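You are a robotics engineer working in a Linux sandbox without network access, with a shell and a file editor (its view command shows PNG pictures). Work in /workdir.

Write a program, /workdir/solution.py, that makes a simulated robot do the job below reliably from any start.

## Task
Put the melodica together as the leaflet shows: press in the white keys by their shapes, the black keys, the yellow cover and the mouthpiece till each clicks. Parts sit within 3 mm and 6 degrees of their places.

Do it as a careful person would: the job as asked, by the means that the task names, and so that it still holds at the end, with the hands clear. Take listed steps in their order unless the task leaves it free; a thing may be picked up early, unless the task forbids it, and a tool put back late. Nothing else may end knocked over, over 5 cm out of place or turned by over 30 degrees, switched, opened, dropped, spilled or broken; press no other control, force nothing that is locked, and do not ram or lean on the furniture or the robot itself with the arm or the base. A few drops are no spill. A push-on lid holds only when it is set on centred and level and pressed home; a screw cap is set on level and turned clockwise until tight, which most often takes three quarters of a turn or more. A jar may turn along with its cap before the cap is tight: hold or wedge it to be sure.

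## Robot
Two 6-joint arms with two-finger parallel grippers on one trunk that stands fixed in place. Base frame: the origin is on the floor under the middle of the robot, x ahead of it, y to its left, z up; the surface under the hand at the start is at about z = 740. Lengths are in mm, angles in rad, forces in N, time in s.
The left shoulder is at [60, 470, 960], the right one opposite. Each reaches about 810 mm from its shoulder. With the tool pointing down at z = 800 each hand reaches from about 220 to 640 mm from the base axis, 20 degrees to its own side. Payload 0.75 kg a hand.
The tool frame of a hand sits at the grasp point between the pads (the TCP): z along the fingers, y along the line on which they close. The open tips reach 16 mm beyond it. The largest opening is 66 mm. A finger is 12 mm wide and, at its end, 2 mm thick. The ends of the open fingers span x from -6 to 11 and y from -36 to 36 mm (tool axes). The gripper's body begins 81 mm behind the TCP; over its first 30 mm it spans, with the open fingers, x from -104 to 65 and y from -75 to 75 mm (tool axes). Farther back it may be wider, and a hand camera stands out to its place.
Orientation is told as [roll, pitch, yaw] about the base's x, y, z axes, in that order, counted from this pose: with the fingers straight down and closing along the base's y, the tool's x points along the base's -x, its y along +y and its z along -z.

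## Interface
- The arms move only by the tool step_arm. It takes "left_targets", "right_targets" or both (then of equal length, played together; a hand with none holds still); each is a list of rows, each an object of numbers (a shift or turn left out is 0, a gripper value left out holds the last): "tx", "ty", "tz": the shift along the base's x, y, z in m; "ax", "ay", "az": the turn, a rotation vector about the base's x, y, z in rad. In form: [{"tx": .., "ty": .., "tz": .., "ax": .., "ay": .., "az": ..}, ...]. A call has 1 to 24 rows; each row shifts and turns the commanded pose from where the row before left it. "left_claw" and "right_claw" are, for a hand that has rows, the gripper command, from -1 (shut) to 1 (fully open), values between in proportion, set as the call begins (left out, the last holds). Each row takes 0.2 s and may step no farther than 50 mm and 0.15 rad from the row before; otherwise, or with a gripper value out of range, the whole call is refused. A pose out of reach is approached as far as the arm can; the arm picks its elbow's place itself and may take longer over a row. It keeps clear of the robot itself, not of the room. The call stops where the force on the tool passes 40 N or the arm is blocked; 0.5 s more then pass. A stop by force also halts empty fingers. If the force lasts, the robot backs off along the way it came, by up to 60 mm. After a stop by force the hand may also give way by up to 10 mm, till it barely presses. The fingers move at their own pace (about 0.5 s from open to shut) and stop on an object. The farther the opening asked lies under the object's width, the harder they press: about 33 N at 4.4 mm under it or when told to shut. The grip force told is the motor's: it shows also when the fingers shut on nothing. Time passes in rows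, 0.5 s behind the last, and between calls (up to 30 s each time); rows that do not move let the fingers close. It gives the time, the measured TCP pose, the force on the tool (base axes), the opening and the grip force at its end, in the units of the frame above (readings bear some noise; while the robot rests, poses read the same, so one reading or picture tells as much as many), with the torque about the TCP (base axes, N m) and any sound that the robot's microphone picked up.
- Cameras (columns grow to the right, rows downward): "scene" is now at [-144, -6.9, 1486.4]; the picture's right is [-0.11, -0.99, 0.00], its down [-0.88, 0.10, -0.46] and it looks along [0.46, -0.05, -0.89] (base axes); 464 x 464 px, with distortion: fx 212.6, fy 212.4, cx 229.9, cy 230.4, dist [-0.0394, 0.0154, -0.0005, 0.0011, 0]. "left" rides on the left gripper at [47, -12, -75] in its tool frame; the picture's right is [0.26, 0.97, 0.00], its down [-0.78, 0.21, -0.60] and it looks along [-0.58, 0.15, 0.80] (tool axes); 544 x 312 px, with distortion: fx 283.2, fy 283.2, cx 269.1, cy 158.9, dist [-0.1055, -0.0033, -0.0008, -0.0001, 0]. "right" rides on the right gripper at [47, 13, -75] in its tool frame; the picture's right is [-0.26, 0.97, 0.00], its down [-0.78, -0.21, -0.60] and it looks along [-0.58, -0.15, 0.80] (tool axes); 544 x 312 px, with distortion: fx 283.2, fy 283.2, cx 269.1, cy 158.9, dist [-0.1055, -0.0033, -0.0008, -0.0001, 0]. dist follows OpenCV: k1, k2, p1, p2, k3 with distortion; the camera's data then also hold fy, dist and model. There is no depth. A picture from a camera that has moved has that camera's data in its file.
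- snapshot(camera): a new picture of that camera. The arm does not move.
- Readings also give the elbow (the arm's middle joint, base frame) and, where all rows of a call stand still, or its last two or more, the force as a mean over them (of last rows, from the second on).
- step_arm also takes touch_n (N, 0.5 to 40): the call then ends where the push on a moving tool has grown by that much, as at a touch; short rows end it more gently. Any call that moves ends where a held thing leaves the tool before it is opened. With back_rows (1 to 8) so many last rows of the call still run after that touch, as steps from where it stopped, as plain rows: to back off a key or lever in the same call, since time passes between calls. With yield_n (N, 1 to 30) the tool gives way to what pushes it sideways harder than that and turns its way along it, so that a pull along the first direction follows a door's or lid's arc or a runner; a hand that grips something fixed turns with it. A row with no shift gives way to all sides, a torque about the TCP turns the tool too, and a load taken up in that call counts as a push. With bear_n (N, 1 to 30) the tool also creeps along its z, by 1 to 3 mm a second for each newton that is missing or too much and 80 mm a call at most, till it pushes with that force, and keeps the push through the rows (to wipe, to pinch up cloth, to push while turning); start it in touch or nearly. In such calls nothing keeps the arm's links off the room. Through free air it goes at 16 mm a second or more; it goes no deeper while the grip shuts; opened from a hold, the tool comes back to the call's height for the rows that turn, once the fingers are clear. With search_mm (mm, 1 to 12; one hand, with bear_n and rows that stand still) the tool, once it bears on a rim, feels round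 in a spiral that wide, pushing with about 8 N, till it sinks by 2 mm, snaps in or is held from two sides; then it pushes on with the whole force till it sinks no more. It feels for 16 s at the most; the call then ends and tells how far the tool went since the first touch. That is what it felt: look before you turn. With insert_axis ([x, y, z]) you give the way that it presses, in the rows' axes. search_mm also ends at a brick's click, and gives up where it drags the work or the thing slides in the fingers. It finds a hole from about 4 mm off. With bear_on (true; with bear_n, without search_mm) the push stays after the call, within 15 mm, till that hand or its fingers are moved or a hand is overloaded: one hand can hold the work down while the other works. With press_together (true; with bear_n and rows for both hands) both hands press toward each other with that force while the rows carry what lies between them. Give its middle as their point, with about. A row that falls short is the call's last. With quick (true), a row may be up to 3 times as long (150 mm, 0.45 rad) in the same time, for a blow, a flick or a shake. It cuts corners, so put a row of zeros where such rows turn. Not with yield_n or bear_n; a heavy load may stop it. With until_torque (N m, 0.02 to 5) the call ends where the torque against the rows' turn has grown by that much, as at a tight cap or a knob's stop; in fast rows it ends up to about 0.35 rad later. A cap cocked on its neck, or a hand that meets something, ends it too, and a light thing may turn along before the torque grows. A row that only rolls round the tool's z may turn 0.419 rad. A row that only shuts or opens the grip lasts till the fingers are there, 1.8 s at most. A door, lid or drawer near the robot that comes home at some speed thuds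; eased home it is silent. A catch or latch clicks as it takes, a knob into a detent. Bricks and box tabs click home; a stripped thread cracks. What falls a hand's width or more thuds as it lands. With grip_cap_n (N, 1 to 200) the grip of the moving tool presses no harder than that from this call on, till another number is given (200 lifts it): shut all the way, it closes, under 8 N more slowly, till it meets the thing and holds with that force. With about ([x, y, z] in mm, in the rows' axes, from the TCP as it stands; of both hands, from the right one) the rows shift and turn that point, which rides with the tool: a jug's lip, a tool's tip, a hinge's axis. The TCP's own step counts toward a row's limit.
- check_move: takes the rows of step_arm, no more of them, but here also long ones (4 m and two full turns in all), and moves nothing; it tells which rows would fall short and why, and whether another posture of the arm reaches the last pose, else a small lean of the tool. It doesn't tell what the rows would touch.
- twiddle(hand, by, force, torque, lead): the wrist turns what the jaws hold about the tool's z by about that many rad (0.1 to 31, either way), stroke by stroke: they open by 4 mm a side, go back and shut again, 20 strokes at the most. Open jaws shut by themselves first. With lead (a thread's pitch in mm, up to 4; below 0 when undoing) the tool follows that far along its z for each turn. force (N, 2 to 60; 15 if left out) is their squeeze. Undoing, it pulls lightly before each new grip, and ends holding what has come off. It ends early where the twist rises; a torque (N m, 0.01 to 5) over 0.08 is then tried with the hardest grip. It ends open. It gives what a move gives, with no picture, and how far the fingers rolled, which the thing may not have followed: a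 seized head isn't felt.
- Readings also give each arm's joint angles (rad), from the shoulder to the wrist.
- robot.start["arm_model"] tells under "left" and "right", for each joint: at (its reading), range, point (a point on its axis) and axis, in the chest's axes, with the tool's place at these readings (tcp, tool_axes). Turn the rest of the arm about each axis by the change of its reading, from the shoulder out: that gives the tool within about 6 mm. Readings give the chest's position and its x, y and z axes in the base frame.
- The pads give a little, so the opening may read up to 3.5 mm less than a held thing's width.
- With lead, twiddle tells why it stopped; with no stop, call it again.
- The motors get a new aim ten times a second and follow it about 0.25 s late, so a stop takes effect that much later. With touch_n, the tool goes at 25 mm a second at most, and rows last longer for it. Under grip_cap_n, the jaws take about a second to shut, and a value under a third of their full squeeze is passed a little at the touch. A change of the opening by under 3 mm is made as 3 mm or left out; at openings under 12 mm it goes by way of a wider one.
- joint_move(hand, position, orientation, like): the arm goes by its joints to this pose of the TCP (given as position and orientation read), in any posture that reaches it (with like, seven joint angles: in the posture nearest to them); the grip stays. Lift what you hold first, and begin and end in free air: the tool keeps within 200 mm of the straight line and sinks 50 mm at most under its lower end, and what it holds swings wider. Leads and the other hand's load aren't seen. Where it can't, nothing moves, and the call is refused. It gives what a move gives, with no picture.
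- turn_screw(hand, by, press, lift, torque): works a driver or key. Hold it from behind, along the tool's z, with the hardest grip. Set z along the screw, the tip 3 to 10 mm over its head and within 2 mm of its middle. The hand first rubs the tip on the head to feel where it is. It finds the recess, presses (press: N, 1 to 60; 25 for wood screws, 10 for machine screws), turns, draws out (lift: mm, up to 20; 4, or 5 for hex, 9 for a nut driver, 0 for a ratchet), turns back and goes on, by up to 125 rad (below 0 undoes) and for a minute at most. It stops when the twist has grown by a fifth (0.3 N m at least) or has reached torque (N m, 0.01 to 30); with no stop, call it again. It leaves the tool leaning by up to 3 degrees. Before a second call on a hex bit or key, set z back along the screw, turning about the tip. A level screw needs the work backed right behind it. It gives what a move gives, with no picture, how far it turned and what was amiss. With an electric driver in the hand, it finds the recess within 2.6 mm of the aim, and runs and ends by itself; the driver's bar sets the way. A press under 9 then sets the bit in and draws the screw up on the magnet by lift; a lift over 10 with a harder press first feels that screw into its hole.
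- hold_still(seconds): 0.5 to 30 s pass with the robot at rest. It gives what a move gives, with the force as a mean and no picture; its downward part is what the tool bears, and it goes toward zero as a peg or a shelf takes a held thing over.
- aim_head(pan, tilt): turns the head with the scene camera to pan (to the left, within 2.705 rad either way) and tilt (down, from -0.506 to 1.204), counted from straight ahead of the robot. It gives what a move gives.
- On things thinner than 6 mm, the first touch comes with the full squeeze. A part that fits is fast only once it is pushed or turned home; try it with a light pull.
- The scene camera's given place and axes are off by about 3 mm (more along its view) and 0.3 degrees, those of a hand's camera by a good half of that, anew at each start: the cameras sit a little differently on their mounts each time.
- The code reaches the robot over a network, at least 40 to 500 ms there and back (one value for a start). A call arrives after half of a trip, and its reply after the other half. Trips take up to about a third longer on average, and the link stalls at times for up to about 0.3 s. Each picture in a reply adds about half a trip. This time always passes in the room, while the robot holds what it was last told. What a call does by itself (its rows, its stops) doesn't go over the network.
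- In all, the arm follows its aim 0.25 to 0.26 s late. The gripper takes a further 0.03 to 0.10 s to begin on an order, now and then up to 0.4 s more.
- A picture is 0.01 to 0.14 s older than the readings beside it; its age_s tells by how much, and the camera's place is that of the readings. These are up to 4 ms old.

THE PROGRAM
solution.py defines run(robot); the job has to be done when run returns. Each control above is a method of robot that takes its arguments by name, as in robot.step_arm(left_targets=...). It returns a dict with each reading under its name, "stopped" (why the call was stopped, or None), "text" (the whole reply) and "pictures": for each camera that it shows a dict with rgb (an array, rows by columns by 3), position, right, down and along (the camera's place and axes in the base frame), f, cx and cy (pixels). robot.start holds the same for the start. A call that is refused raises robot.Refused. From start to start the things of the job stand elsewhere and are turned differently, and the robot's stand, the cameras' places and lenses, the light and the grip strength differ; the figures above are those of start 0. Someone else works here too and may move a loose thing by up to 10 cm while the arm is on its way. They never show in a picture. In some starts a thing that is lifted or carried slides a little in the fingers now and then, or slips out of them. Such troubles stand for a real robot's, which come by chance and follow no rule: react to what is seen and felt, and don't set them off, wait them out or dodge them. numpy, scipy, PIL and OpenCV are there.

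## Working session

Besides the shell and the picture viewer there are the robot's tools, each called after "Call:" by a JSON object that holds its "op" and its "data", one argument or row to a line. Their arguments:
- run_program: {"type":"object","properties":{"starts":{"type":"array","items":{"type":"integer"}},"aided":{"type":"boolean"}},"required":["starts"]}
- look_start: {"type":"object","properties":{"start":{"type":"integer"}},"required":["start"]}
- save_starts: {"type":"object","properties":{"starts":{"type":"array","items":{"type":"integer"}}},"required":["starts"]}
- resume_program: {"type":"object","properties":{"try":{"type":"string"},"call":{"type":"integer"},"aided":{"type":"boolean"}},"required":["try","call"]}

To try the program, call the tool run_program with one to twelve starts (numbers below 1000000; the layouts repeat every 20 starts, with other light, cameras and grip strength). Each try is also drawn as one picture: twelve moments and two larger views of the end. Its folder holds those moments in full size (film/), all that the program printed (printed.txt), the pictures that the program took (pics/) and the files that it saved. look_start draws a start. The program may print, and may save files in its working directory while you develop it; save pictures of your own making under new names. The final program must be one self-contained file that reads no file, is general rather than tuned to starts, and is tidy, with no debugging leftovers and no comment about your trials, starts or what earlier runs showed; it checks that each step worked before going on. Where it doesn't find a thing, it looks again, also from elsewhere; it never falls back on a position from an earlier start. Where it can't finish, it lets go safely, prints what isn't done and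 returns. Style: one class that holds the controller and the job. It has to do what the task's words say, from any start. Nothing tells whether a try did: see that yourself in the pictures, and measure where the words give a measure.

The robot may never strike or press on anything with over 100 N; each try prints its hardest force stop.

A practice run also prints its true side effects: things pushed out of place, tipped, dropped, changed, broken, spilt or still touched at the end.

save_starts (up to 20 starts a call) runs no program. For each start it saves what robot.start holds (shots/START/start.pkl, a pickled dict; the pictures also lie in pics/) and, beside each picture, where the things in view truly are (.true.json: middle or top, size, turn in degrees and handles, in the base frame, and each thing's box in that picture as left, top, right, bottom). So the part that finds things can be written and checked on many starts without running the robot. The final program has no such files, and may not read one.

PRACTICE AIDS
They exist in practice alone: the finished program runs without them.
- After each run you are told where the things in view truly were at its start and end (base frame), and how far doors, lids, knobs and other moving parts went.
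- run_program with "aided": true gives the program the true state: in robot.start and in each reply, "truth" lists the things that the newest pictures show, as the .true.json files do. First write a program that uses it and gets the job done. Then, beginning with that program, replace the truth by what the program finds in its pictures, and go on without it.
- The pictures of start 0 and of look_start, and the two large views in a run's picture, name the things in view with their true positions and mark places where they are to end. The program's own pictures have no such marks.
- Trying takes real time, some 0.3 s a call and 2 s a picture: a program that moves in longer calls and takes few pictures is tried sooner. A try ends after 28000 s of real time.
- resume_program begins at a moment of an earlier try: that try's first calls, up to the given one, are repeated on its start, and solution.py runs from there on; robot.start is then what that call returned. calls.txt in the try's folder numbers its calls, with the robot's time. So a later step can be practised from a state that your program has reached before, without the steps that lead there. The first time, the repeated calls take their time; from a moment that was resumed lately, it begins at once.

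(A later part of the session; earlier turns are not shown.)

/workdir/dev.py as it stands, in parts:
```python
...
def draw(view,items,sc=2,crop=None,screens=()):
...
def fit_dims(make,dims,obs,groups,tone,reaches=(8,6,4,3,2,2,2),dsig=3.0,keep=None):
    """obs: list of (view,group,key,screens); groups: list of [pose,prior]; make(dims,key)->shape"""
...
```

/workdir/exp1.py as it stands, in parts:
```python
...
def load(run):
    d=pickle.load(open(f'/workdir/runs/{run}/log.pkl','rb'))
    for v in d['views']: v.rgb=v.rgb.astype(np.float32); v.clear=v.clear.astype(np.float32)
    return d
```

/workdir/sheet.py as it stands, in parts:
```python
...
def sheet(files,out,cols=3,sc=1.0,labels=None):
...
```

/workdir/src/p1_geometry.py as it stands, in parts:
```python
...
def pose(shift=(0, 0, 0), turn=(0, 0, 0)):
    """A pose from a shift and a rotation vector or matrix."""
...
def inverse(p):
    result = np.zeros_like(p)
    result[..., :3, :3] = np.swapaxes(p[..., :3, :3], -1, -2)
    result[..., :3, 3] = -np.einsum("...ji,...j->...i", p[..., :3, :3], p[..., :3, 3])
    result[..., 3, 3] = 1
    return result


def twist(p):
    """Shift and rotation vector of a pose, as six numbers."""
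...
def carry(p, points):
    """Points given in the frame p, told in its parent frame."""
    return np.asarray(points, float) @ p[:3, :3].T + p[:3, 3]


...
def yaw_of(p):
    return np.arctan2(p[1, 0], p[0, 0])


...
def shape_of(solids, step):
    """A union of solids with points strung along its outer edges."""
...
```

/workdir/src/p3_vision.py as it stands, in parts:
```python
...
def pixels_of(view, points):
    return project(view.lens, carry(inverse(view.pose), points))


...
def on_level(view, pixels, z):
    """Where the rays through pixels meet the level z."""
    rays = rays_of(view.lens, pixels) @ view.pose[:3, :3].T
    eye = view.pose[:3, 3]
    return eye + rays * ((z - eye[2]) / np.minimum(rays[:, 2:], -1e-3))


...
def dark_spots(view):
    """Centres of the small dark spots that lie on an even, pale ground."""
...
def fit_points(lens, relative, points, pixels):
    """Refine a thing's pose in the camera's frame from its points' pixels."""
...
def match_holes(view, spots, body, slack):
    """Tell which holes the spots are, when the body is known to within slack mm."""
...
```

```bash
cd /workdir && cat src/p5_controller.py
```

```text
# ---------------------------------------------------------------- the robot's own errors

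# Shift and turn of the arm's foot, joint offsets, and the joints' give per N m.
ERROR_SPREAD = np.r_[5, 5, 0.7, np.array([0.4, 0.4, 0.1, 0.8, 0.7, 0.5, 2.5, 2.5, 2.5]) * DEG,
                     np.array([0.001, 0.03, 0.05, 0.2, 0.2, 0.001]) * DEG]
# Offset of the command, sag per N m, dead band, dead band per N m, and a local remainder.
DRIVE_MEAN = np.r_[np.zeros(6), np.array([0, -0.3, -4, 0, 0, 0, 3, 8, 6, 2, 3, 2.7, 0, 0.9, 0, 0, 0, 0]) / 1000,
                   np.zeros(6)]
DRIVE_SPREAD = np.r_[[4.0] * 3, [0.012] * 3,
                     np.array([0.01, 1, 3, 5, 5, 0.01, 1.5, 4, 3, 1, 1.5, 1, 0.01, 0.5, 0.5, 0.01, 0.01, 0.01]) / 1000,
                     [0.0015] * 6]


def true_tool(hand, errors, q):
    """Where the tool really is when the motors read q."""
    return untwist(errors[:6]) @ forward(hand, q + errors[6:12] + errors[12:] * weight_torque(q))[0]


def motor_angles(hand, errors, tool):
    """What the motors read when the tool really is at these poses."""
    q = backward(hand, inverse(untwist(errors[:6])) @ tool) - errors[6:12]
    return q - errors[12:] * weight_torque(q)


def step_between(a, b):
    """Shift and turn, in the base's axes, that lead from one pose to another."""
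    return np.r_[b[:3, 3] - a[:3, 3], twist(b @ inverse(a))[3:]]


def jacobian(hand, q):
    tools = forward(hand, q + 1e-5 * np.vstack([np.zeros(6), np.eye(6)]))[0]
    return np.array([step_between(tools[0], tool) for tool in tools[1:]]).T / 1e-5


def drive_terms(q, way):
    """Rows that turn the drive model into each joint's lead of command over reading."""
    load = weight_torque(q)
    return np.hstack([np.diag(load), np.diag(way), np.diag(way * np.abs(load)), np.eye(6)])


def solve_least_squares(residual, start, spread, rounds=6):
    """Gauss-Newton with soft outlier weights, and a prior of the given spread about the start."""
    x = np.zeros(len(start))
    for done in range(rounds):
        now = residual(start + x * spread)
        slopes = np.array([residual(start + (x + 1e-3 * axis) * spread) - now
                           for axis in np.eye(len(x))]).T / 1e-3
        weight = 1 / (1 + (now / 3) ** 2) if done > 1 else np.ones(len(now))
        x -= np.linalg.solve(slopes.T @ (slopes * weight[:, None]) + np.eye(len(x)),
                             slopes.T @ (weight * now) + x)
    return start + x * spread


class Assembler:
    """Drives both arms and puts the melodica together."""

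    def __init__(self, robot):
        self.robot = robot
        self.reading = robot.start
        self.table = 740.0
        self.arms = {}
        for hand in HANDS:
            picture = robot.start["pictures"][hand]
            tool = self.read_tool(hand)
            mount = inverse(tool) @ camera_pose(picture)
            q = backward(hand, tool)
            self.arms[hand] = Record(
                q=q, way=np.zeros(6), errors=np.zeros(len(ERROR_SPREAD)),
                command=forward(hand, q + drive_terms(q, np.zeros(6)) @ DRIVE_MEAN[6:])[0],
                drive=DRIVE_MEAN.copy(), drive_cover=np.diag(DRIVE_SPREAD ** 2),
                told_mount=mount, mount=mount, lens=lens_of(picture), gain=np.full(3, 1 / 255),
                held=None)
        self.body = None

    # ------------------------------------------------------------ readings

    def read_tool(self, hand):
        return tool_pose(self.reading[hand + "_position"], self.reading[hand + "_orientation"])

    def tool(self, hand):
        return true_tool(hand, self.arms[hand].errors, self.arms[hand].q)

    def joints_for(self, hand, tool):
        return motor_angles(hand, self.arms[hand].errors, tool)

    def opening(self, hand):
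        return self.reading[hand + "_width"]

    def look(self, hand):
        """A picture from a hand's camera, with the fingers masked and the camera's true pose."""
        arm = self.arms[hand]
        picture = self.robot.snapshot(camera=hand)["pictures"][hand]
        arm.q = backward(hand, camera_pose(picture) @ inverse(arm.told_mount))
        view = Record(rgb=(picture["rgb"] * arm.gain).astype(np.float32), lens=arm.lens,
                      tool=self.tool(hand), q=arm.q, hand=hand, opening=self.opening(hand))
        view.pose = view.tool @ arm.mount
        view.clear = np.zeros(view.rgb.shape[:2], np.float32)
        view.clear[2:-2, 2:-2] = 1 - grown(silhouette(view, finger_solids(view.opening), view.tool), 3)[2:-2, 2:-2]
        return view

    # ------------------------------------------------------------ driving

    def send(self, commands, **options):
        """Take the hands' commanded poses through these poses, one a row."""
        rows = {}
        for hand, poses in commands.items():
            steps = [step_between(a, b) for a, b in zip([self.arms[hand].command, *poses], poses)]
            rows[hand + "_targets"] = [
                dict(zip(("tx", "ty", "tz", "ax", "ay", "az"), map(float, step / [1e3, 1e3, 1e3, 1, 1, 1])))
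                for step in steps]
        self.reading = self.robot.step_arm(**rows, **options)
        for hand, poses in commands.items():
            arm = self.arms[hand]
            arm.command, arm.q = poses[-1], backward(hand, self.read_tool(hand))
            if self.reading["stopped"] or "bear_n" in options:
                self.forget_command(hand)
        return not self.reading["stopped"]

    def forget_command(self, hand):
        """The robot has moved the commanded pose by itself: start again from the reading."""
        arm = self.arms[hand]
        arm.way = np.zeros(6)
        arm.command = self.command_for(hand, arm.q, arm.way)
        arm.drive_cover[:6, :6] += np.diag(DRIVE_SPREAD[:6] ** 2)

    def command_for(self, hand, q, way):
        """The commanded pose that brings joints, moving this way, to rest at q."""
        return forward(hand, q + drive_terms(q, way) @ self.arms[hand].drive[6:])[0]

    def learn_drive(self, hand, way, travel):
        """Kalman update of sag and friction from the joints that have just slid to rest."""
        arm = self.arms[hand]
        keep = np.r_[np.ones(24), [np.exp(-travel / 0.3)] * 6]
        arm.drive *= keep
        arm.drive_cover = arm.drive_cover * np.outer(keep, keep) + np.diag(DRIVE_SPREAD ** 2 * (1.0002 - keep ** 2))
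        slid = np.abs(way) > 0.99
        rows = np.hstack([np.linalg.inv(jacobian(hand, arm.q)), drive_terms(arm.q, way)])[slid]
        surprise = (backward(hand, arm.command) - arm.q)[slid] - rows @ arm.drive
        spread = rows @ arm.drive_cover @ rows.T + np.diag(np.array([1.5, 2, 3, 3, 3, 3])[slid] ** 2) / 1e6
        gain = arm.drive_cover @ rows.T @ np.linalg.inv(spread)
        limit = 3 * np.sqrt(np.diag(spread))
        arm.drive += gain @ np.clip(surprise, -limit, limit)
        arm.drive_cover -= gain @ rows @ arm.drive_cover
        arm.command = pose(arm.command[:3, 3] - arm.drive[:3],
                           pose(turn=-arm.drive[3:6])[:3, :3] @ arm.command[:3, :3])
        arm.drive[:6] = 0

    def follow(self, paths, rest=1, free=True, **options):
        """Move the joints through paths, one point a row, making up for sag and friction."""
        count = max(len(path) for path in paths.values()) + rest
        commands, starts, runs = {}, {}, {}
        for hand, path in paths.items():
            arm = self.arms[hand]
            starts[hand], runs[hand], commands[hand] = arm.q, np.zeros(6), []
            for before, q in zip([arm.q, *path], path):
                runs[hand] = np.where(runs[hand] * (q - before) >= 0, runs[hand], 0) + q - before
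                arm.way = np.clip(runs[hand] / 0.0015, -1, 1)
                commands[hand].append(self.command_for(hand, q, arm.way))
            commands[hand] += commands[hand][-1:] * (count - len(path))
        commands = self.within_row_limits(commands, 2.9 if options.get("quick") else 1.0)
        count = len(next(iter(commands.values())))
        for rows in np.array_split(np.arange(count), (count + 23) // 24):
            if not self.send({hand: [poses[i] for i in rows] for hand, poses in commands.items()}, **options):
                return False
        if free:
            for hand in paths:
                moved = np.abs(self.arms[hand].q - starts[hand])
                self.learn_drive(hand, np.sign(runs[hand]) * (np.minimum(moved, np.abs(runs[hand])) > 0.002),
                                 norm(moved))
        return True

    def within_row_limits(self, commands, scale):
        """The same commands, with rows that are too long cut up."""
        result = {hand: [self.arms[hand].command] for hand in commands}
        for poses in zip(*commands.values()):
            gaps = [apart(result[hand][-1], p) for hand, p in zip(commands, poses)]
            pieces = int(max(max(shift / 49, turn / 0.147) for shift, turn in gaps) / scale) + 1
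            for hand, p in zip(commands, poses):
                last = result[hand][-1]
                result[hand] += [blend(last, p, (k + 1) / pieces) for k in range(pieces)]
        return {hand: poses[1:] for hand, poses in result.items()}

    def line(self, hand, goal, pace):
        """Joint path that takes the tool straight to a pose, pace mm a row."""
        start = self.tool(hand)
        shift, turn = apart(start, goal)
        count = int(max(shift, 300 * turn) / pace) + 1
        return self.joints_for(hand, np.array([blend(start, goal, (k + 1) / count) for k in range(count)]))

    def straight(self, hand, goal, pace=12.0, **options):
        return self.follow({hand: self.line(hand, goal, pace)}, **options)

    def timed(self, hand, corners, speed):
        """Rows along a polyline of joint angles, eased in and out."""
        fine = np.vstack([corners[:1]] + [np.linspace(a, b, 21)[1:] for a, b in zip(corners, corners[1:])])
        tools = forward(hand, fine)[0]
        gaps = np.array([apart(a, b) for a, b in zip(tools, tools[1:])])
        effort = np.maximum((gaps / [45, 0.14]).max(1), np.abs(np.diff(fine, axis=0)).max(1) / 0.16)
        done = np.r_[0, np.cumsum(effort + 1e-9)] / speed
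        count = int(done[-1]) + 3
        pace = np.minimum(np.minimum(np.arange(1, count + 1) / 2, np.arange(count, 0, -1) ** 2 / 7), 1)
        marks = np.cumsum(pace) / pace.sum() * done[-1]
        return np.array([np.interp(marks, done, column) for column in fine.T]).T

    def grip(self, hand, opening, rows=2, **options):
        claw = float(np.clip(2 * opening / FULL_OPENING - 1, -1, 1))
        return self.send({hand: [self.arms[hand].command] * rows}, **{hand + "_claw": claw}, **options)

    # ------------------------------------------------------------ calibration

    def looking_at(self, hand, target, distance, turns):
        """Tool poses, of the given rotations, that have the target in the camera's middle."""
        tools = np.tile(np.eye(4), (len(turns), 1, 1))
        tools[:, :3, :3] = turns
        aim = carry(self.arms[hand].mount, np.multiply.outer(distance, [0, -0.12, 1]))
        tools[:, :3, 3] = target - np.einsum("nij,nj->ni", turns, np.broadcast_to(aim, (len(turns), 3)))
        return tools

    def fit_mount(self, hand, views):
        """Where the camera sits on the hand, from the outline of its own fingers."""
        arm = self.arms[hand]
        fingers = inverse(arm.told_mount)
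        prior = stiffness(2.5, 0.4)
        shapes = [shape_of(finger_blades(view.opening), 2.5) for view in views]
        for reach in (22, 16, 10, 6, 3, 2, 2):
            information, pull = prior.copy(), -prior @ twist(arm.told_mount @ fingers)
            for view, shape in zip(views, shapes):
                bare = Record(rgb=view.rgb, lens=arm.lens, pose=np.eye(4), clear=np.ones_like(view.clear))
                found = edge_equations(bare, shape, fingers, reach, "dark")
                trust = found.weight * (found.edges.points[:, 2] > -28) / len(views) * 8 \
                    / (1 + (found.offset / (0.4 * reach)) ** 2) ** 2
                information += found.rows.T @ (found.rows * trust[:, None])
                pull += found.rows.T @ (trust * found.offset)
            fingers = fingers @ untwist(np.linalg.solve(information, pull))
        arm.mount = inverse(fingers)

    def fit_lens(self, hand, matches):
        """Focal length and centre of a hand's camera, from its pictures of the holes."""
        arm = self.arms[hand]

        def residual(change):
            lens = arm.lens + np.r_[change[0], change, np.zeros(4)]
            gaps = []
            for match in matches:
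                match.relative, match.information = fit_points(lens, match.relative, match.points, match.pixels)
                gaps.append((project(lens, carry(match.relative, match.points)) - match.pixels).ravel())
            return np.concatenate(gaps) / 0.2

        change = solve_least_squares(residual, np.zeros(3), np.full(3, 1.5), 3)
        residual(change)
        arm.lens = arm.lens + np.r_[change[0], change, np.zeros(4)]

    def fit_arms(self, matches):
        """Both arms' errors and the body's pose, from how the cameras saw the hole plate."""
        size = len(ERROR_SPREAD)
        whiten = {hand: [np.linalg.cholesky(np.linalg.inv(
            0.04 * np.linalg.inv(match.information) + np.linalg.inv(stiffness(0.2, 0.05)))).T
            for match in matches[hand]] for hand in HANDS}

        def residual(x):
            body, gaps = flat_pose(*x[-4:]), []
            for k, hand in enumerate(HANDS):
                errors, nudge = np.split(x[k * (size + 6):(k + 1) * (size + 6)], [size])
                cameras = true_tool(hand, errors, np.array([match.q for match in matches[hand]])) \
                    @ untwist(nudge) @ self.arms[hand].mount
                gaps += [w @ twist(inverse(camera @ match.relative) @ body)
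                         for w, camera, match in zip(whiten[hand], cameras, matches[hand])]
            return np.concatenate(gaps)

        spread = np.r_[np.tile(np.r_[ERROR_SPREAD, [0.4] * 3, [0.15 * DEG] * 3], 2), 10, 10, 0.5, 0.1]
        start = np.r_[np.zeros(len(spread) - 4), self.body[:3, 3], yaw_of(self.body)]
        x = solve_least_squares(residual, start, spread)
        for k, hand in enumerate(HANDS):
            arm = self.arms[hand]
            arm.errors, nudge = np.split(x[k * (size + 6):(k + 1) * (size + 6)], [size])
            arm.fingers = untwist(nudge)
            arm.mount = untwist(nudge) @ arm.mount
        self.body = flat_pose(*x[-4:])
        self.table = x[-2]
        return np.sqrt(np.mean(residual(x) ** 2))
```

```bash
cd /workdir && cat dev.py exp1.py sheet.py solution.py
```

```text
import glob,pickle,json,time,sys
for f in sorted(glob.glob('/workdir/src/p*.py')): exec(compile(open(f).read(),f,'exec'))
from sheet import sheet
np.set_printoptions(precision=2,suppress=True,linewidth=200)
def mkview(pic,p=None):
    rgb=pic['rgb'].astype(np.float32)/255
    clear=np.zeros(rgb.shape[:2],np.float32); clear[3:-3,3:-3]=1
    return Record(rgb=rgb,lens=lens_of(pic),pose=camera_pose(pic) if p is None else p,clear=clear)
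def draw(view,items,sc=2,crop=None,screens=()):
    im=cv2.resize(np.clip(view.rgb*255,0,255).astype(np.uint8)[:,:,::-1],None,fx=sc,fy=sc,interpolation=cv2.INTER_CUBIC)
    allp=[]
    for k,(shape,p) in enumerate(items):
        e=visible_edges(view,shape,p,True,screens); allp.append(e.pixels)
        for u in (e.pixels+.5)*sc-.5: cv2.circle(im,tuple(np.round(u*16).astype(int)),16,[(0,0,255),(255,0,255),(255,0,0),(0,255,255)][k%4],-1,cv2.LINE_AA,4)
    if crop:
        u=np.vstack(allp)*sc; c=(u.min(0)+u.max(0))/2 if len(u) else np.array(im.shape[1::-1])/2
        im=cv2.getRectSubPix(im,crop,tuple(map(float,np.round(c))))
    return im
def fit_dims(make,dims,obs,groups,tone,reaches=(8,6,4,3,2,2,2),dsig=3.0,keep=None):
    """obs: list of (view,group,key,screens); groups: list of [pose,prior]; make(dims,key)->shape"""
    names=list(dims); x=np.array([dims[k] for k in names],float); x0=x.copy(); n=len(x); g0=[g[0].copy() for g in groups]
    for reach in reaches:
        cache={};A=[];b=[];w=[]
        for view,g,key in obs:
            if key not in cache:
                s=make(dict(zip(names,x)),key); D=[]
                for k in range(n):
                    y=x.copy();y[k]+=.002; s2=make(dict(zip(names,y)),key)
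                    d,j=cKDTree(s2.points).query(s.points); D.append((s2.points[j]-s.points)/.002*(d<.02)[:,None])
                cache[key]=s,np.array(D),cKDTree(s.points)
            s,D,tr=cache[key]; e=edge_equations(view,s,groups[g][0],reach,tone)
            if not len(e.offset): continue
            j=tr.query(e.edges.points)[1]; r=np.zeros((len(j),n+6*len(groups)))
            r[:,:n]=np.einsum('knc,nc->nk',D[:,j],e.edges.slope); r[:,n+6*g:n+6*g+6]=e.rows
            A.append(r);b.append(e.offset);w.append(e.weight*(keep(e.edges.points) if keep else 1))
        A=np.vstack(A);b=np.concatenate(b);w=np.concatenate(w)
        from scipy.linalg import block_diag
        P=block_diag(np.eye(n)/dsig**2,*[g[1] for g in groups]); dr=np.r_[x-x0,np.concatenate([twist(inverse(a)@g[0]) for a,g in zip(g0,groups)])]
        st=np.zeros(len(P))
        for sc in np.maximum(reach*np.array([.6,.4,.25,.2]),.4):
            t=w/(1+((b-A@st)/sc)**2)**2/max(sc,.6)**2; H=P+A.T@(A*t[:,None]); st=np.linalg.solve(H,A.T@(t*b)-P@dr)
        x+=st[:n]
        for k,g in enumerate(groups): g[0]=g[0]@untwist(st[n+6*k:n+6*k+6])
    r=(b-A@st)[w>.3]; sd=np.sqrt(np.diag(np.linalg.inv(H)))
    print('n',len(r),'mad',np.median(abs(r)).round(3),' '.join('%s=%.2f(%.2f)'%t for t in zip(names,x,sd)))
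    return dict(zip(names,x))
from dev import *
class X(Assembler):
    log=[]
    def jm(s,h,T,speed=1.0,**kw):
        q=s.joints_for(h,T)
        if joint_room(q)<0: print('OUT',h,T[:3,3],q); return False
        t=s.reading['time_s']
        ok=s.follow({h:s.timed(h,[s.arms[h].q,q],speed)},**(dict(quick=True) if speed>1 else {}),**kw)
        s.trace.append('jm %s %s err %s dq %s t%.1f'%(h,s.reading['stopped'],step_between(T,s.tool(h))*[1,1,1,57,57,57],(s.arms[h].q-q)*1000,s.reading['time_s']-t))
        return ok
    trace=[]
    def home(s,h): s.jm(h,tool_pose((330,430*SIDE[h],940)),2)
    def calib(s):
        b=[t for t in s.robot.start['truth'] if 'body' in t['name']][0]
        s.body=flat_pose(*b['centre'][:2],740,b['yaw']*DEG)
        s.home('left'); rng=np.random.default_rng(0); M={}
        for h in('right','left'):
            n=3000; turns=Rotation.from_euler('xyz',rng.uniform(-1,1,(n,3))*[.8,.8,3.14]).as_matrix()@FINGERS_DOWN
            T=s.looking_at(h,s.body[:3,3]+[0,0,25],rng.uniform(150,330,n),turns); q=s.joints_for(h,T)
            cam=T@s.arms[h].mount; pts=np.vstack([o.corners for o in palm_solids(h)+finger_solids(66)])
            W=np.einsum('nij,pj->npi',T[:,:3,:3],pts)+T[:,None,:3,3]
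            ok=(joint_room(q)>.1)&(cam[:,2,2]<-.72)&(W[...,2].min(1)>850)&(W[...,0].max(1)<s.body[0,3]+110)
            T,q=T[ok],q[ok]; ch=[int(np.argmin(norm(q-s.arms[h].q,axis=1)))]; w=np.array([3,2,1.5,1,1,.6])
            while len(ch)<9: ch.append(int(np.argmax(norm((q[:,None]-q[ch])*w,axis=2).min(1))))
            ch.sort(key=lambda i:q[i,5]*SIDE[h]); M[h]=[];V=[]
            for k,i in enumerate(ch):
                s.jm(h,T[i],2); v=s.look(h); m=match_holes(v,dark_spots(v),s.body,60); V.append(v)
                if m: m.q=v.q; M[h].append(m)
                else: print('no match')
            s.grip(h,25,3); V.append(s.look(h)); V.append(V[-1]); V.append(V[-1]); s.grip(h,66)
            s.fit_lens(h,M[h]); s.fit_mount(h,V); s.home(h)
        print('rms',s.fit_arms(M),s.body[:3,3],yaw_of(s.body)/DEG)
        U=[1,1,1,57.3,57.3,57.3]
        for h in HANDS:
            a=s.arms[h]; print(h,a.lens[:4],a.errors[:3],a.errors[3:]/DEG,'mount',twist(a.mount@inverse(a.told_mount))*U,'nudge',twist(a.fingers)*U)
    def orbit(s,h,tag,c,dist,n,zmin=800,elev=-.3,seed=0):
        rng=np.random.default_rng(seed); N=4000
        turns=Rotation.from_euler('xyz',rng.uniform(-1,1,(N,3))*[.5,.8,3.14]).as_matrix()@FINGERS_DOWN
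        T=s.looking_at(h,np.array(c,float),np.full(N,float(dist)),turns); q=s.joints_for(h,T)
        cam=T@s.arms[h].mount; pts=np.vstack([o.corners for o in palm_solids(h)+finger_solids(66)])
        W=np.einsum('nij,pj->npi',T[:,:3,:3],pts)+T[:,None,:3,3]
        bad=(W[...,2]<zmin)|((W[...,0]<200)&(W[...,2]<860))|((W[...,0]>600)&(abs(W[...,1])<240))|(W[...,1]<-590)
        ok=(joint_room(q)>.1)&(cam[:,2,2]<elev)&~bad.any(1)
        T,q,d=T[ok],q[ok],cam[ok,:3,2]; ch=[int(np.argmin(d[:,2]))]
        while len(ch)<n: ch.append(int(np.argmax(norm(d[:,None]-d[ch],axis=2).min(1))))
        ch.sort(key=lambda i:q[i,5])
        for i in ch:
            up=lambda T:s.joints_for(h,shifted(T,[0,0,70]))
            s.follow({h:s.timed(h,[s.arms[h].q,up(s.tool(h)),up(T[i]),q[i]],2)},quick=True)
            s.trace.append('orb %s %s'%(s.reading['stopped'],step_between(T[i],s.tool(h))*[1,1,1,57,57,57]))
            s.keep(s.look(h),tag)
        s.straight(h,shifted(s.tool(h),[0,0,80]),30)
    def keep(s,v,tag):
        w=Record(**vars(v)); w.tag=tag; w.rgb=v.rgb.astype(np.float16); w.clear=v.clear.astype(np.uint8); s.log.append(w)
    def save(s):
        pickle.dump(dict(views=s.log,arms=s.arms,body=s.body),open('log.pkl','wb')); open('trace.txt','w').write('\n'.join(s.trace))
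def load(run):
    d=pickle.load(open(f'/workdir/runs/{run}/log.pkl','rb'))
    for v in d['views']: v.rgb=v.rgb.astype(np.float32); v.clear=v.clear.astype(np.float32)
    return d
import sys,cv2,numpy as np
def sheet(files,out,cols=3,sc=1.0,labels=None):
    ims=[]
    for i,f in enumerate(files):
        im=cv2.imread(f) if isinstance(f,str) else f.copy()
        im=cv2.resize(im,None,fx=sc,fy=sc,interpolation=cv2.INTER_CUBIC)
        t=labels[i] if labels else (f.split('/')[-1][:-4] if isinstance(f,str) else str(i))
        cv2.putText(im,t,(5,16),0,0.5,(0,0,255),1); ims.append(im)
    H=max(i.shape[0] for i in ims);W=max(i.shape[1] for i in ims)
    rows=(len(ims)+cols-1)//cols
    o=np.zeros((rows*H,cols*W,3),np.uint8)
    for k,im in enumerate(ims): o[k//cols*H:k//cols*H+im.shape[0],k%cols*W:k%cols*W+im.shape[1]]=im
    cv2.imwrite(out,o)
if __name__=='__main__': sheet(sys.argv[4:],sys.argv[1],int(sys.argv[2]),float(sys.argv[3]))
import sys; sys.path.insert(0,'/workdir')
from exp1 import *
def run(robot):
    s=X(robot)
    try:
        s.calib()
        s.keep(mkview(robot.snapshot(camera='scene')['pictures']['scene']),'scene')
        s.orbit('right','white',(348,-310,765),170,5)
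        s.orbit('right','w1',(373,-497,755),135,4,775)
        s.orbit('right','w2',(505,-489,755),135,4,780)
        s.orbit('right','rack',(420,-330,750),300,3)
        s.orbit('right','body',(430,-65,760),230,5)
        s.orbit('right','cover',(270,0,760),210,5)
        s.orbit('right','coverend',(265,-120,755),130,4,775,-.1)
        s.home('right')
        s.orbit('left','b1',(288,209,745),120,5,770)
        s.orbit('left','b2',(531,143,745),120,4,780)
        s.orbit('left','mouth',(360,182,760),125,6,780,-.1)
        s.orbit('left','brack',(575,345,750),220,4)
        s.orbit('left','end',(440,70,760),150,4,790,-.1)
        s.orbit('left','leaf',(640,0,830),400,3)
        s.home('left')
        for h in HANDS: print(s.arms[h].drive[6:].reshape(4,6)*1000)
    finally: s.save()
```

View /workdir/start0/pics/000_scene.png

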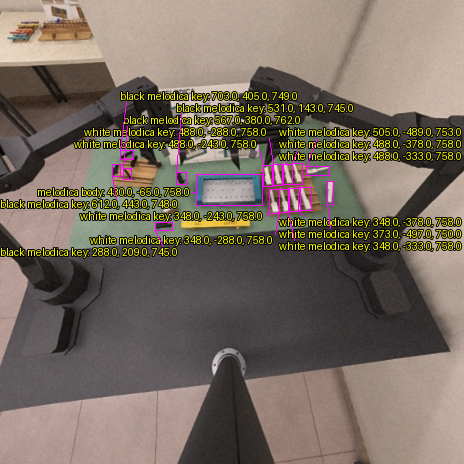

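```bash
cd /workdir && cat > b1.py <<'E'
from exp1 import *
d=load('006_start0'); V=d['views']
def im(v): return np.clip(v.rgb*255,0,255).astype(np.uint8)[:,:,::-1]
cv2.imwrite('v/b1s.png',cv2.resize(im(V[0]),None,fx=2.5,fy=2.5,interpolation=cv2.INTER_CUBIC))
sheet([im(V[i]) for i in (1,3,6,8,10,12,14,17,19,21,22,24,27,28,29)],'v/b1.png',3,1.0,[str(i) for i in (1,3,6,8,10,12,14,17,19,21,22,24,27,28,29)])
E
python b1.py; tail -30 runs/006_start0/trace.txt; grep -n -i "stop" runs/006_start0/calls.txt | head
```

```text
orb None [-2.05  2.92 -0.04 -0.4   0.44 -0.45]
orb None [-4.54 -2.26  0.49 -0.58  0.27  0.19]
orb None [-0.79 -1.46  0.36 -0.67  0.67 -0.6 ]
orb None [-2.06 -3.97  0.19 -0.07  0.43 -0.48]
orb None [-0.39 -1.33 -0.47 -0.7   0.41  0.28]
orb None [-0.04  0.93  1.29 -0.2   0.44  0.13]
orb None [-1.88  1.2  -0.82 -0.09  0.52 -0.6 ]
orb None [-1.46 -0.97 -2.25  0.49  0.21 -0.07]
orb None [-1.08 -0.46 -0.59 -0.15  0.04 -0.57]
orb None [-0.18 -1.2   1.12  0.13  0.07 -0.08]
orb None [-0.85  3.3   0.03 -0.13  0.55 -0.01]
orb None [-0.88  2.03  0.37  0.21  0.3  -0.17]
orb None [-2.62 -2.44 -1.03 -0.19  0.29 -0.15]
orb None [ 0.01 -0.02  0.22  0.26  0.2  -0.17]
orb None [-2.33 -1.51 -3.48 -0.54  0.55 -0.28]
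orb None [-1.14 -0.77 -2.68 -0.12 -0.08 -0.15]
orb None [-2.7   1.05 -2.03 -0.06  0.26  0.16]
orb None [-1.75  0.4  -0.47  0.19 -0.01 -0.13]
orb None [ 1.95  0.83 -0.97 -0.43  0.05 -0.5 ]
orb None [-0.97  2.23 -0.36 -0.13  0.25 -0.16]
orb None [ 0.23 -5.04 -0.42 -0.62 -0.31 -0.3 ]
orb None [-2.02 -0.23  0.15 -0.34  0.18  0.27]
orb None [-1.81 -1.51 -2.28 -0.25  0.25 -0.12]
orb None [ 0.01  1.03 -3.61 -0.31 -0.05 -0.04]
orb None [-18.27   3.3   59.76  -3.47  -7.44   6.78]
orb stopped in row 17 (right hand): the force on the tool passed its limit at 174 N (the readings are from after the stop); the commanded pose is now the measured one [  3.42  22.28 -35.46   0.93   1.14  -0.51]
orb None [-1.8  -2.18 -1.2   0.49  0.29  0.56]
orb None [ 0.03  2.43 -1.37 -0.45  0.13 -0.05]
orb None [-0.22  2.06  2.24 -0.2  -0.18  0.46]
jm right None err [ 3.04  0.07  1.86  0.27 -0.13  0.22] dq [ -4.45   5.2  -12.05   4.87   3.97 -10.4 ] t2.8
```

View /workdir/v/b1s.png

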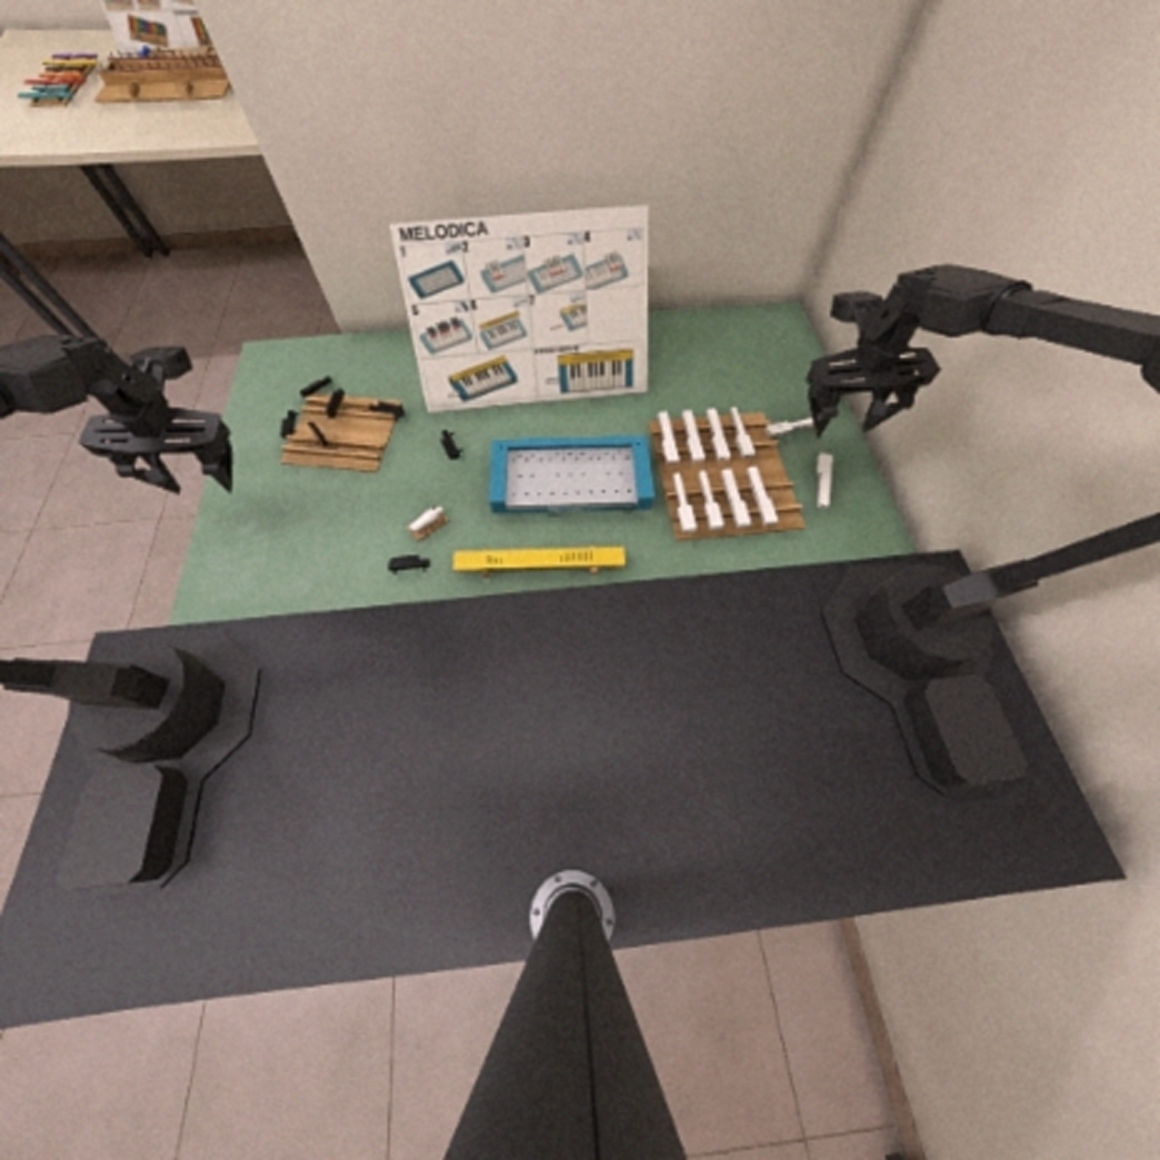

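View /workdir/v/b1.png

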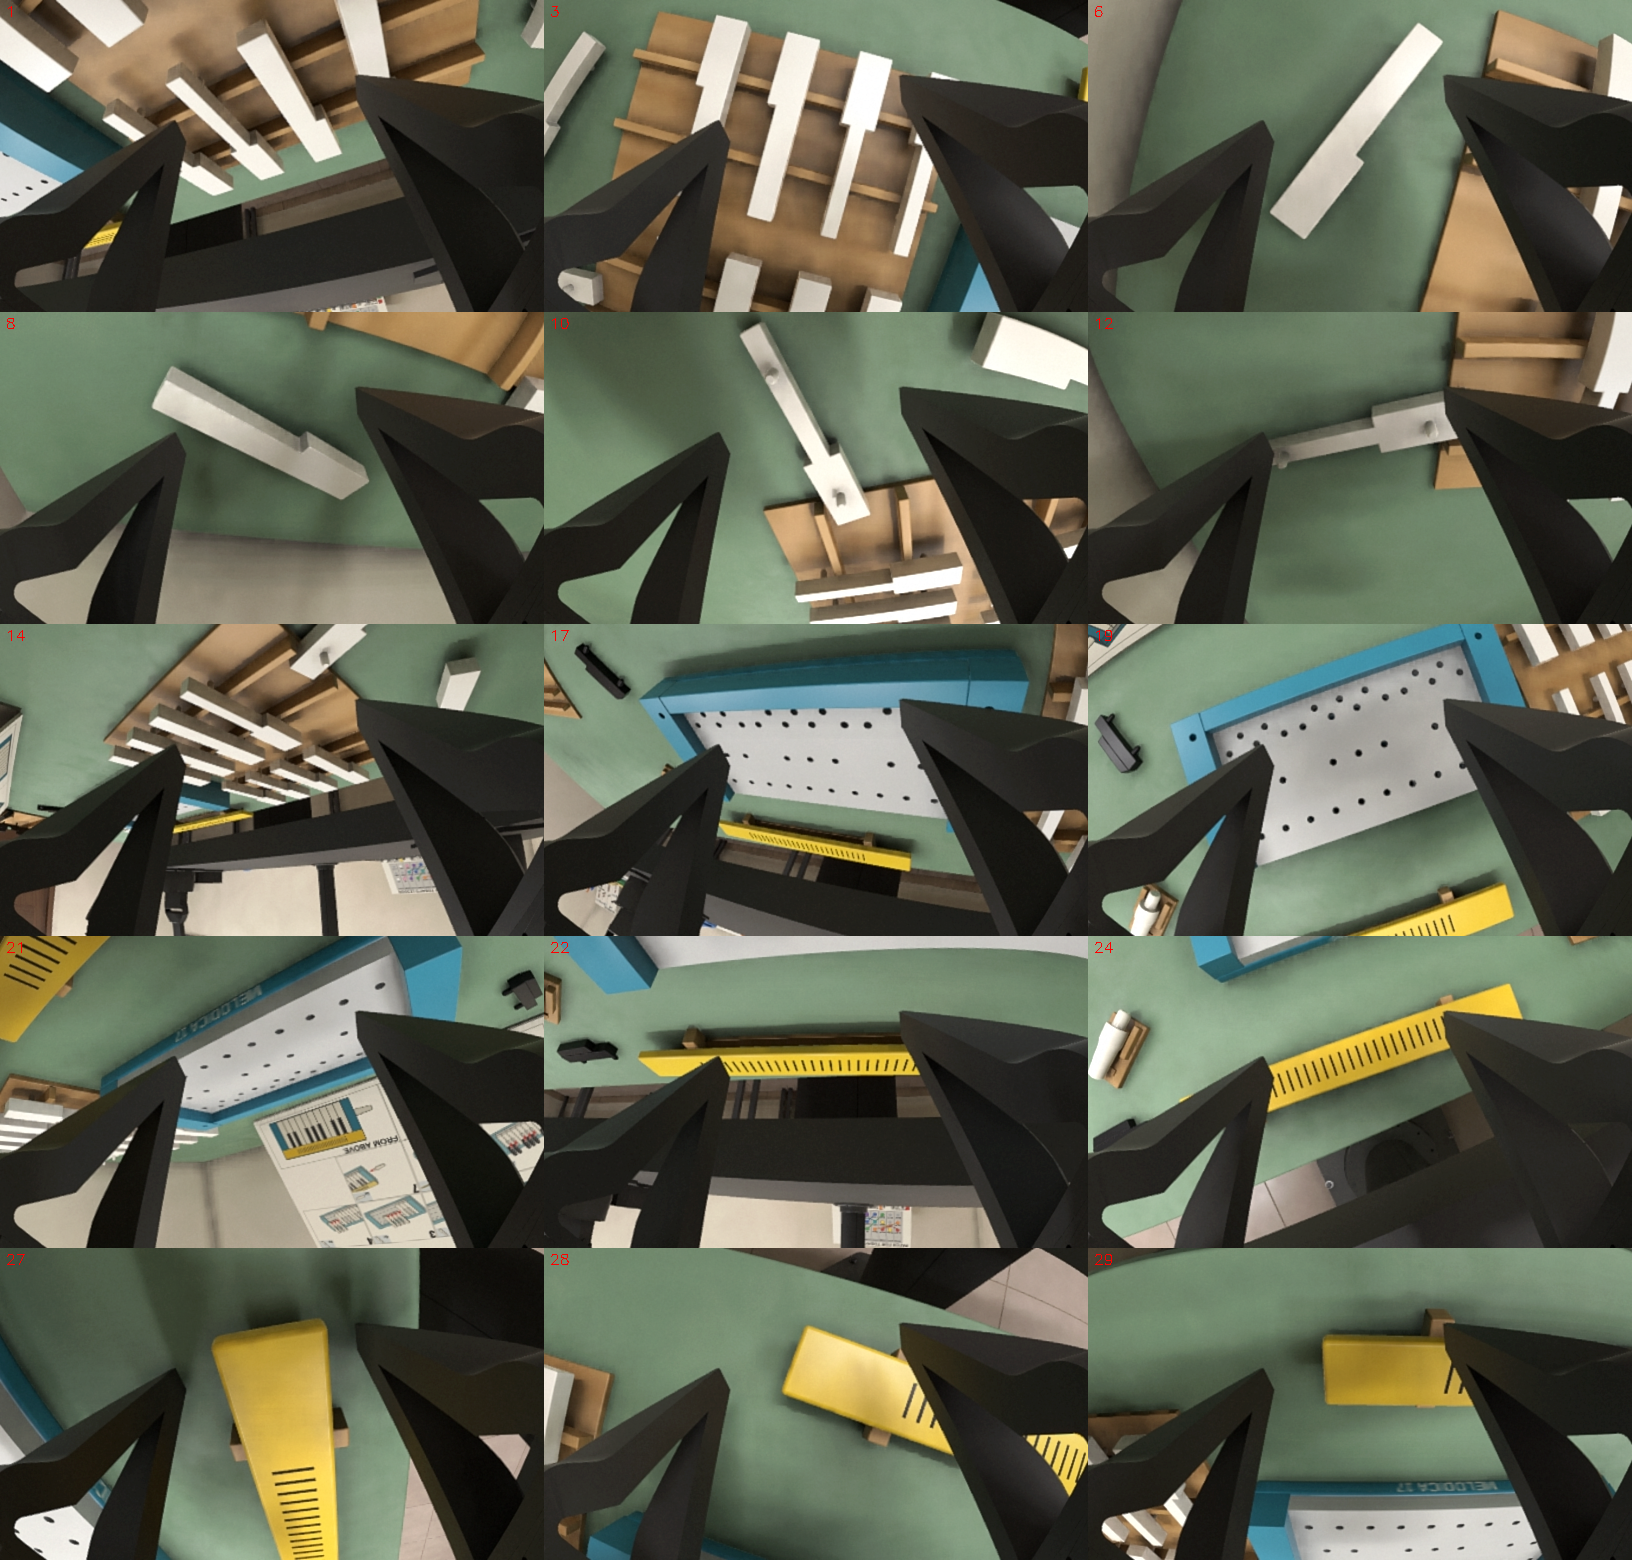

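```bash
cd /workdir && cat > b2.py <<'E'
from exp1 import *
d=load('006_start0'); V=d['views']; body=d['body']
print(body[:3,3],yaw_of(body)/DEG)
def mkbody(D,key=None):
    S=[box((s*D['xi'],s*D['xo']),(D['yf'],D['yb']),(0,D['h'])) for s in (1,-1)]
    S+=[box((-D['xi'],D['xi']),(D['yw'],D['yb']),(0,D['h'])),box((-D['xi'],D['xi']),(D['yp'],D['yw']),(0,24.5))]
    return shape_of(S,4)
D=dict(xi=109,xo=135,yf=-61,yb=72,h=36.5,yw=56,yp=-58)
obs=[];G=[]
for i in range(17,31):
    v=V[i]; m=match_holes(v,dark_spots(v),body,15)
    if m:
        print(i,len(m.pixels),twist(inverse(body)@v.pose@m.relative)*[1,1,1,57,57,57])
        if len(m.pixels)>14:
            G.append([v.pose@m.relative,fit_points(v.lens,m.relative,m.points,m.pixels)[1]*100]); obs.append((v,len(G)-1,0))
D=fit_dims(mkbody,D,obs,G,'any',dsig=5,keep=lambda p:p[:,2]>1)
sheet([draw(v,[(mkbody(D),G[g][0])]) for v,g,_ in obs][:4],'v/b2.png',2,.9)
# cover holes
for v,g,_ in obs:
    grey=v.rgb.max(2)
    for sx in (1,-1):
        u=pixels_of(v,carry(G[g][0],[[sx*122,55,D['h']]]))[0]
        if 15<u[0]<530 and 8<u[1]<300:
            x0,y0=int(u[0])-12,max(0,int(u[1])-12); w=grey[y0:y0+25,x0:x0+25]; m=w<.5*np.median(w)
            if m.any():
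                yy,xx=np.nonzero(m); print(sx,m.sum(),carry(inverse(G[g][0]),on_level(v,[[x0+xx.mean(),y0+yy.mean()]],carry(G[g][0],[sx*122,55,D['h']])[2])))
E
python b2.py; cat shots/0/pics/*scene*.true.json | head -c 1500
```

```text
[424.66 -63.71 740.39] -94.1306670840635
17 28 [ 0.05  0.16 -0.4  -0.11  0.05 -0.02]
18 26 [ 0.01 -0.33 -0.22 -0.05  0.06  0.02]
19 28 [ 0.03 -0.16 -0.31  0.06 -0.03 -0.02]
20 30 [-0.11  0.05 -0.15 -0.06 -0.02  0.11]
21 24 [-0.05  0.1  -0.44 -0.01 -0.09 -0.01]
23 13 [-0.18  0.22 -0.08  0.02  0.02  0.09]
29 13 [-0.13  0.15  0.02 -0.06  0.    0.07]
n 937 mad 0.195 xi=108.41(0.05) xo=134.79(0.05) yf=-60.51(0.10) yb=71.07(0.05) h=36.69(0.04) yw=54.98(0.06) yp=-60.11(0.05)
1 1 [[119.84  55.56  36.69]]
-1 17 [[-118.26   54.09   36.69]]
1 133 [[118.79  54.12  36.69]]
-1 141 [[-96.    48.72  36.71]]
1 29 [[118.94  54.07  36.7 ]]
-1 34 [[-119.06   54.02   36.69]]
1 9 [[118.83  54.45  36.69]]
-1 167 [[-95.91  32.63  36.66]]
1 53 [[92.09 35.93 36.73]]
{"time_s": 0.0, "things": [{"name": "melodica body", "centre": [430.0, -65.0, 758.0], "size": [270.0, 133.0, 37.0], "yaw": -94.0, "tilt": 0, "foot_top_z": [740.0, 776.0], "box": [196, 174, 262, 205]}, {"name": "white melodica key", "centre": [348.0, -378.0, 758.0], "size": [20.0, 112.0, 21.0], "yaw": -90.0, "tilt": 0, "foot_top_z": [748.0, 769.0], "box": [298, 187, 311, 210]}, {"name": "white melodica key", "centre": [348.0, -243.0, 758.0], "size": [20.0, 112.0, 21.0], "yaw": -90.0, "tilt": 0, "foot_top_z": [748.0, 769.0], "box": [269, 189, 279, 213]}, {"name": "white melodica key", "centre": [488.0, -333.0, 758.0], "size": [20.0, 112.0, 21.0], "yaw": -90.0, "tilt": 0, "foot_top_z": [748.0, 769.0], "box": [283, 164, 292, 184]}, {"name": "white melodica key", "centre": [373.0, -497.0, 750.0], "size": [20.0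, 112.0, 21.0], "yaw": 67.0, "tilt": 0, "foot_top_z": [740.0, 761.0], "box": [327, 181, 333, 204]}, {"name": "white melodica key", "centre": [348.0, -288.0, 758.0], "size": [20.0, 112.0, 21.0], "yaw": -90.0, "tilt": 0, "foot_top_z": [748.0, 769.0], "box": [279, 189, 289, 212]}, {"name": "white melodica key", "centre": [488.0, -378.0, 758.0], "size": [20.0, 112.0, 21.0], "yaw": -90.0, "tilt": 0, "foot_top_z": [748.0, 769.0], "box": [292, 163, 302, 184]}, {"name": "white melodica key", "centre": [488.0, -243.0, 758.0], "size": [20.0, 112.0, 21.0], "yaw": -90.0, "tilt": 0, "foot_top_z": [748.0, 769.0], "box": [263, 165, 272, 186]}, {"name": "white melodica key", "centre": [348.0
```

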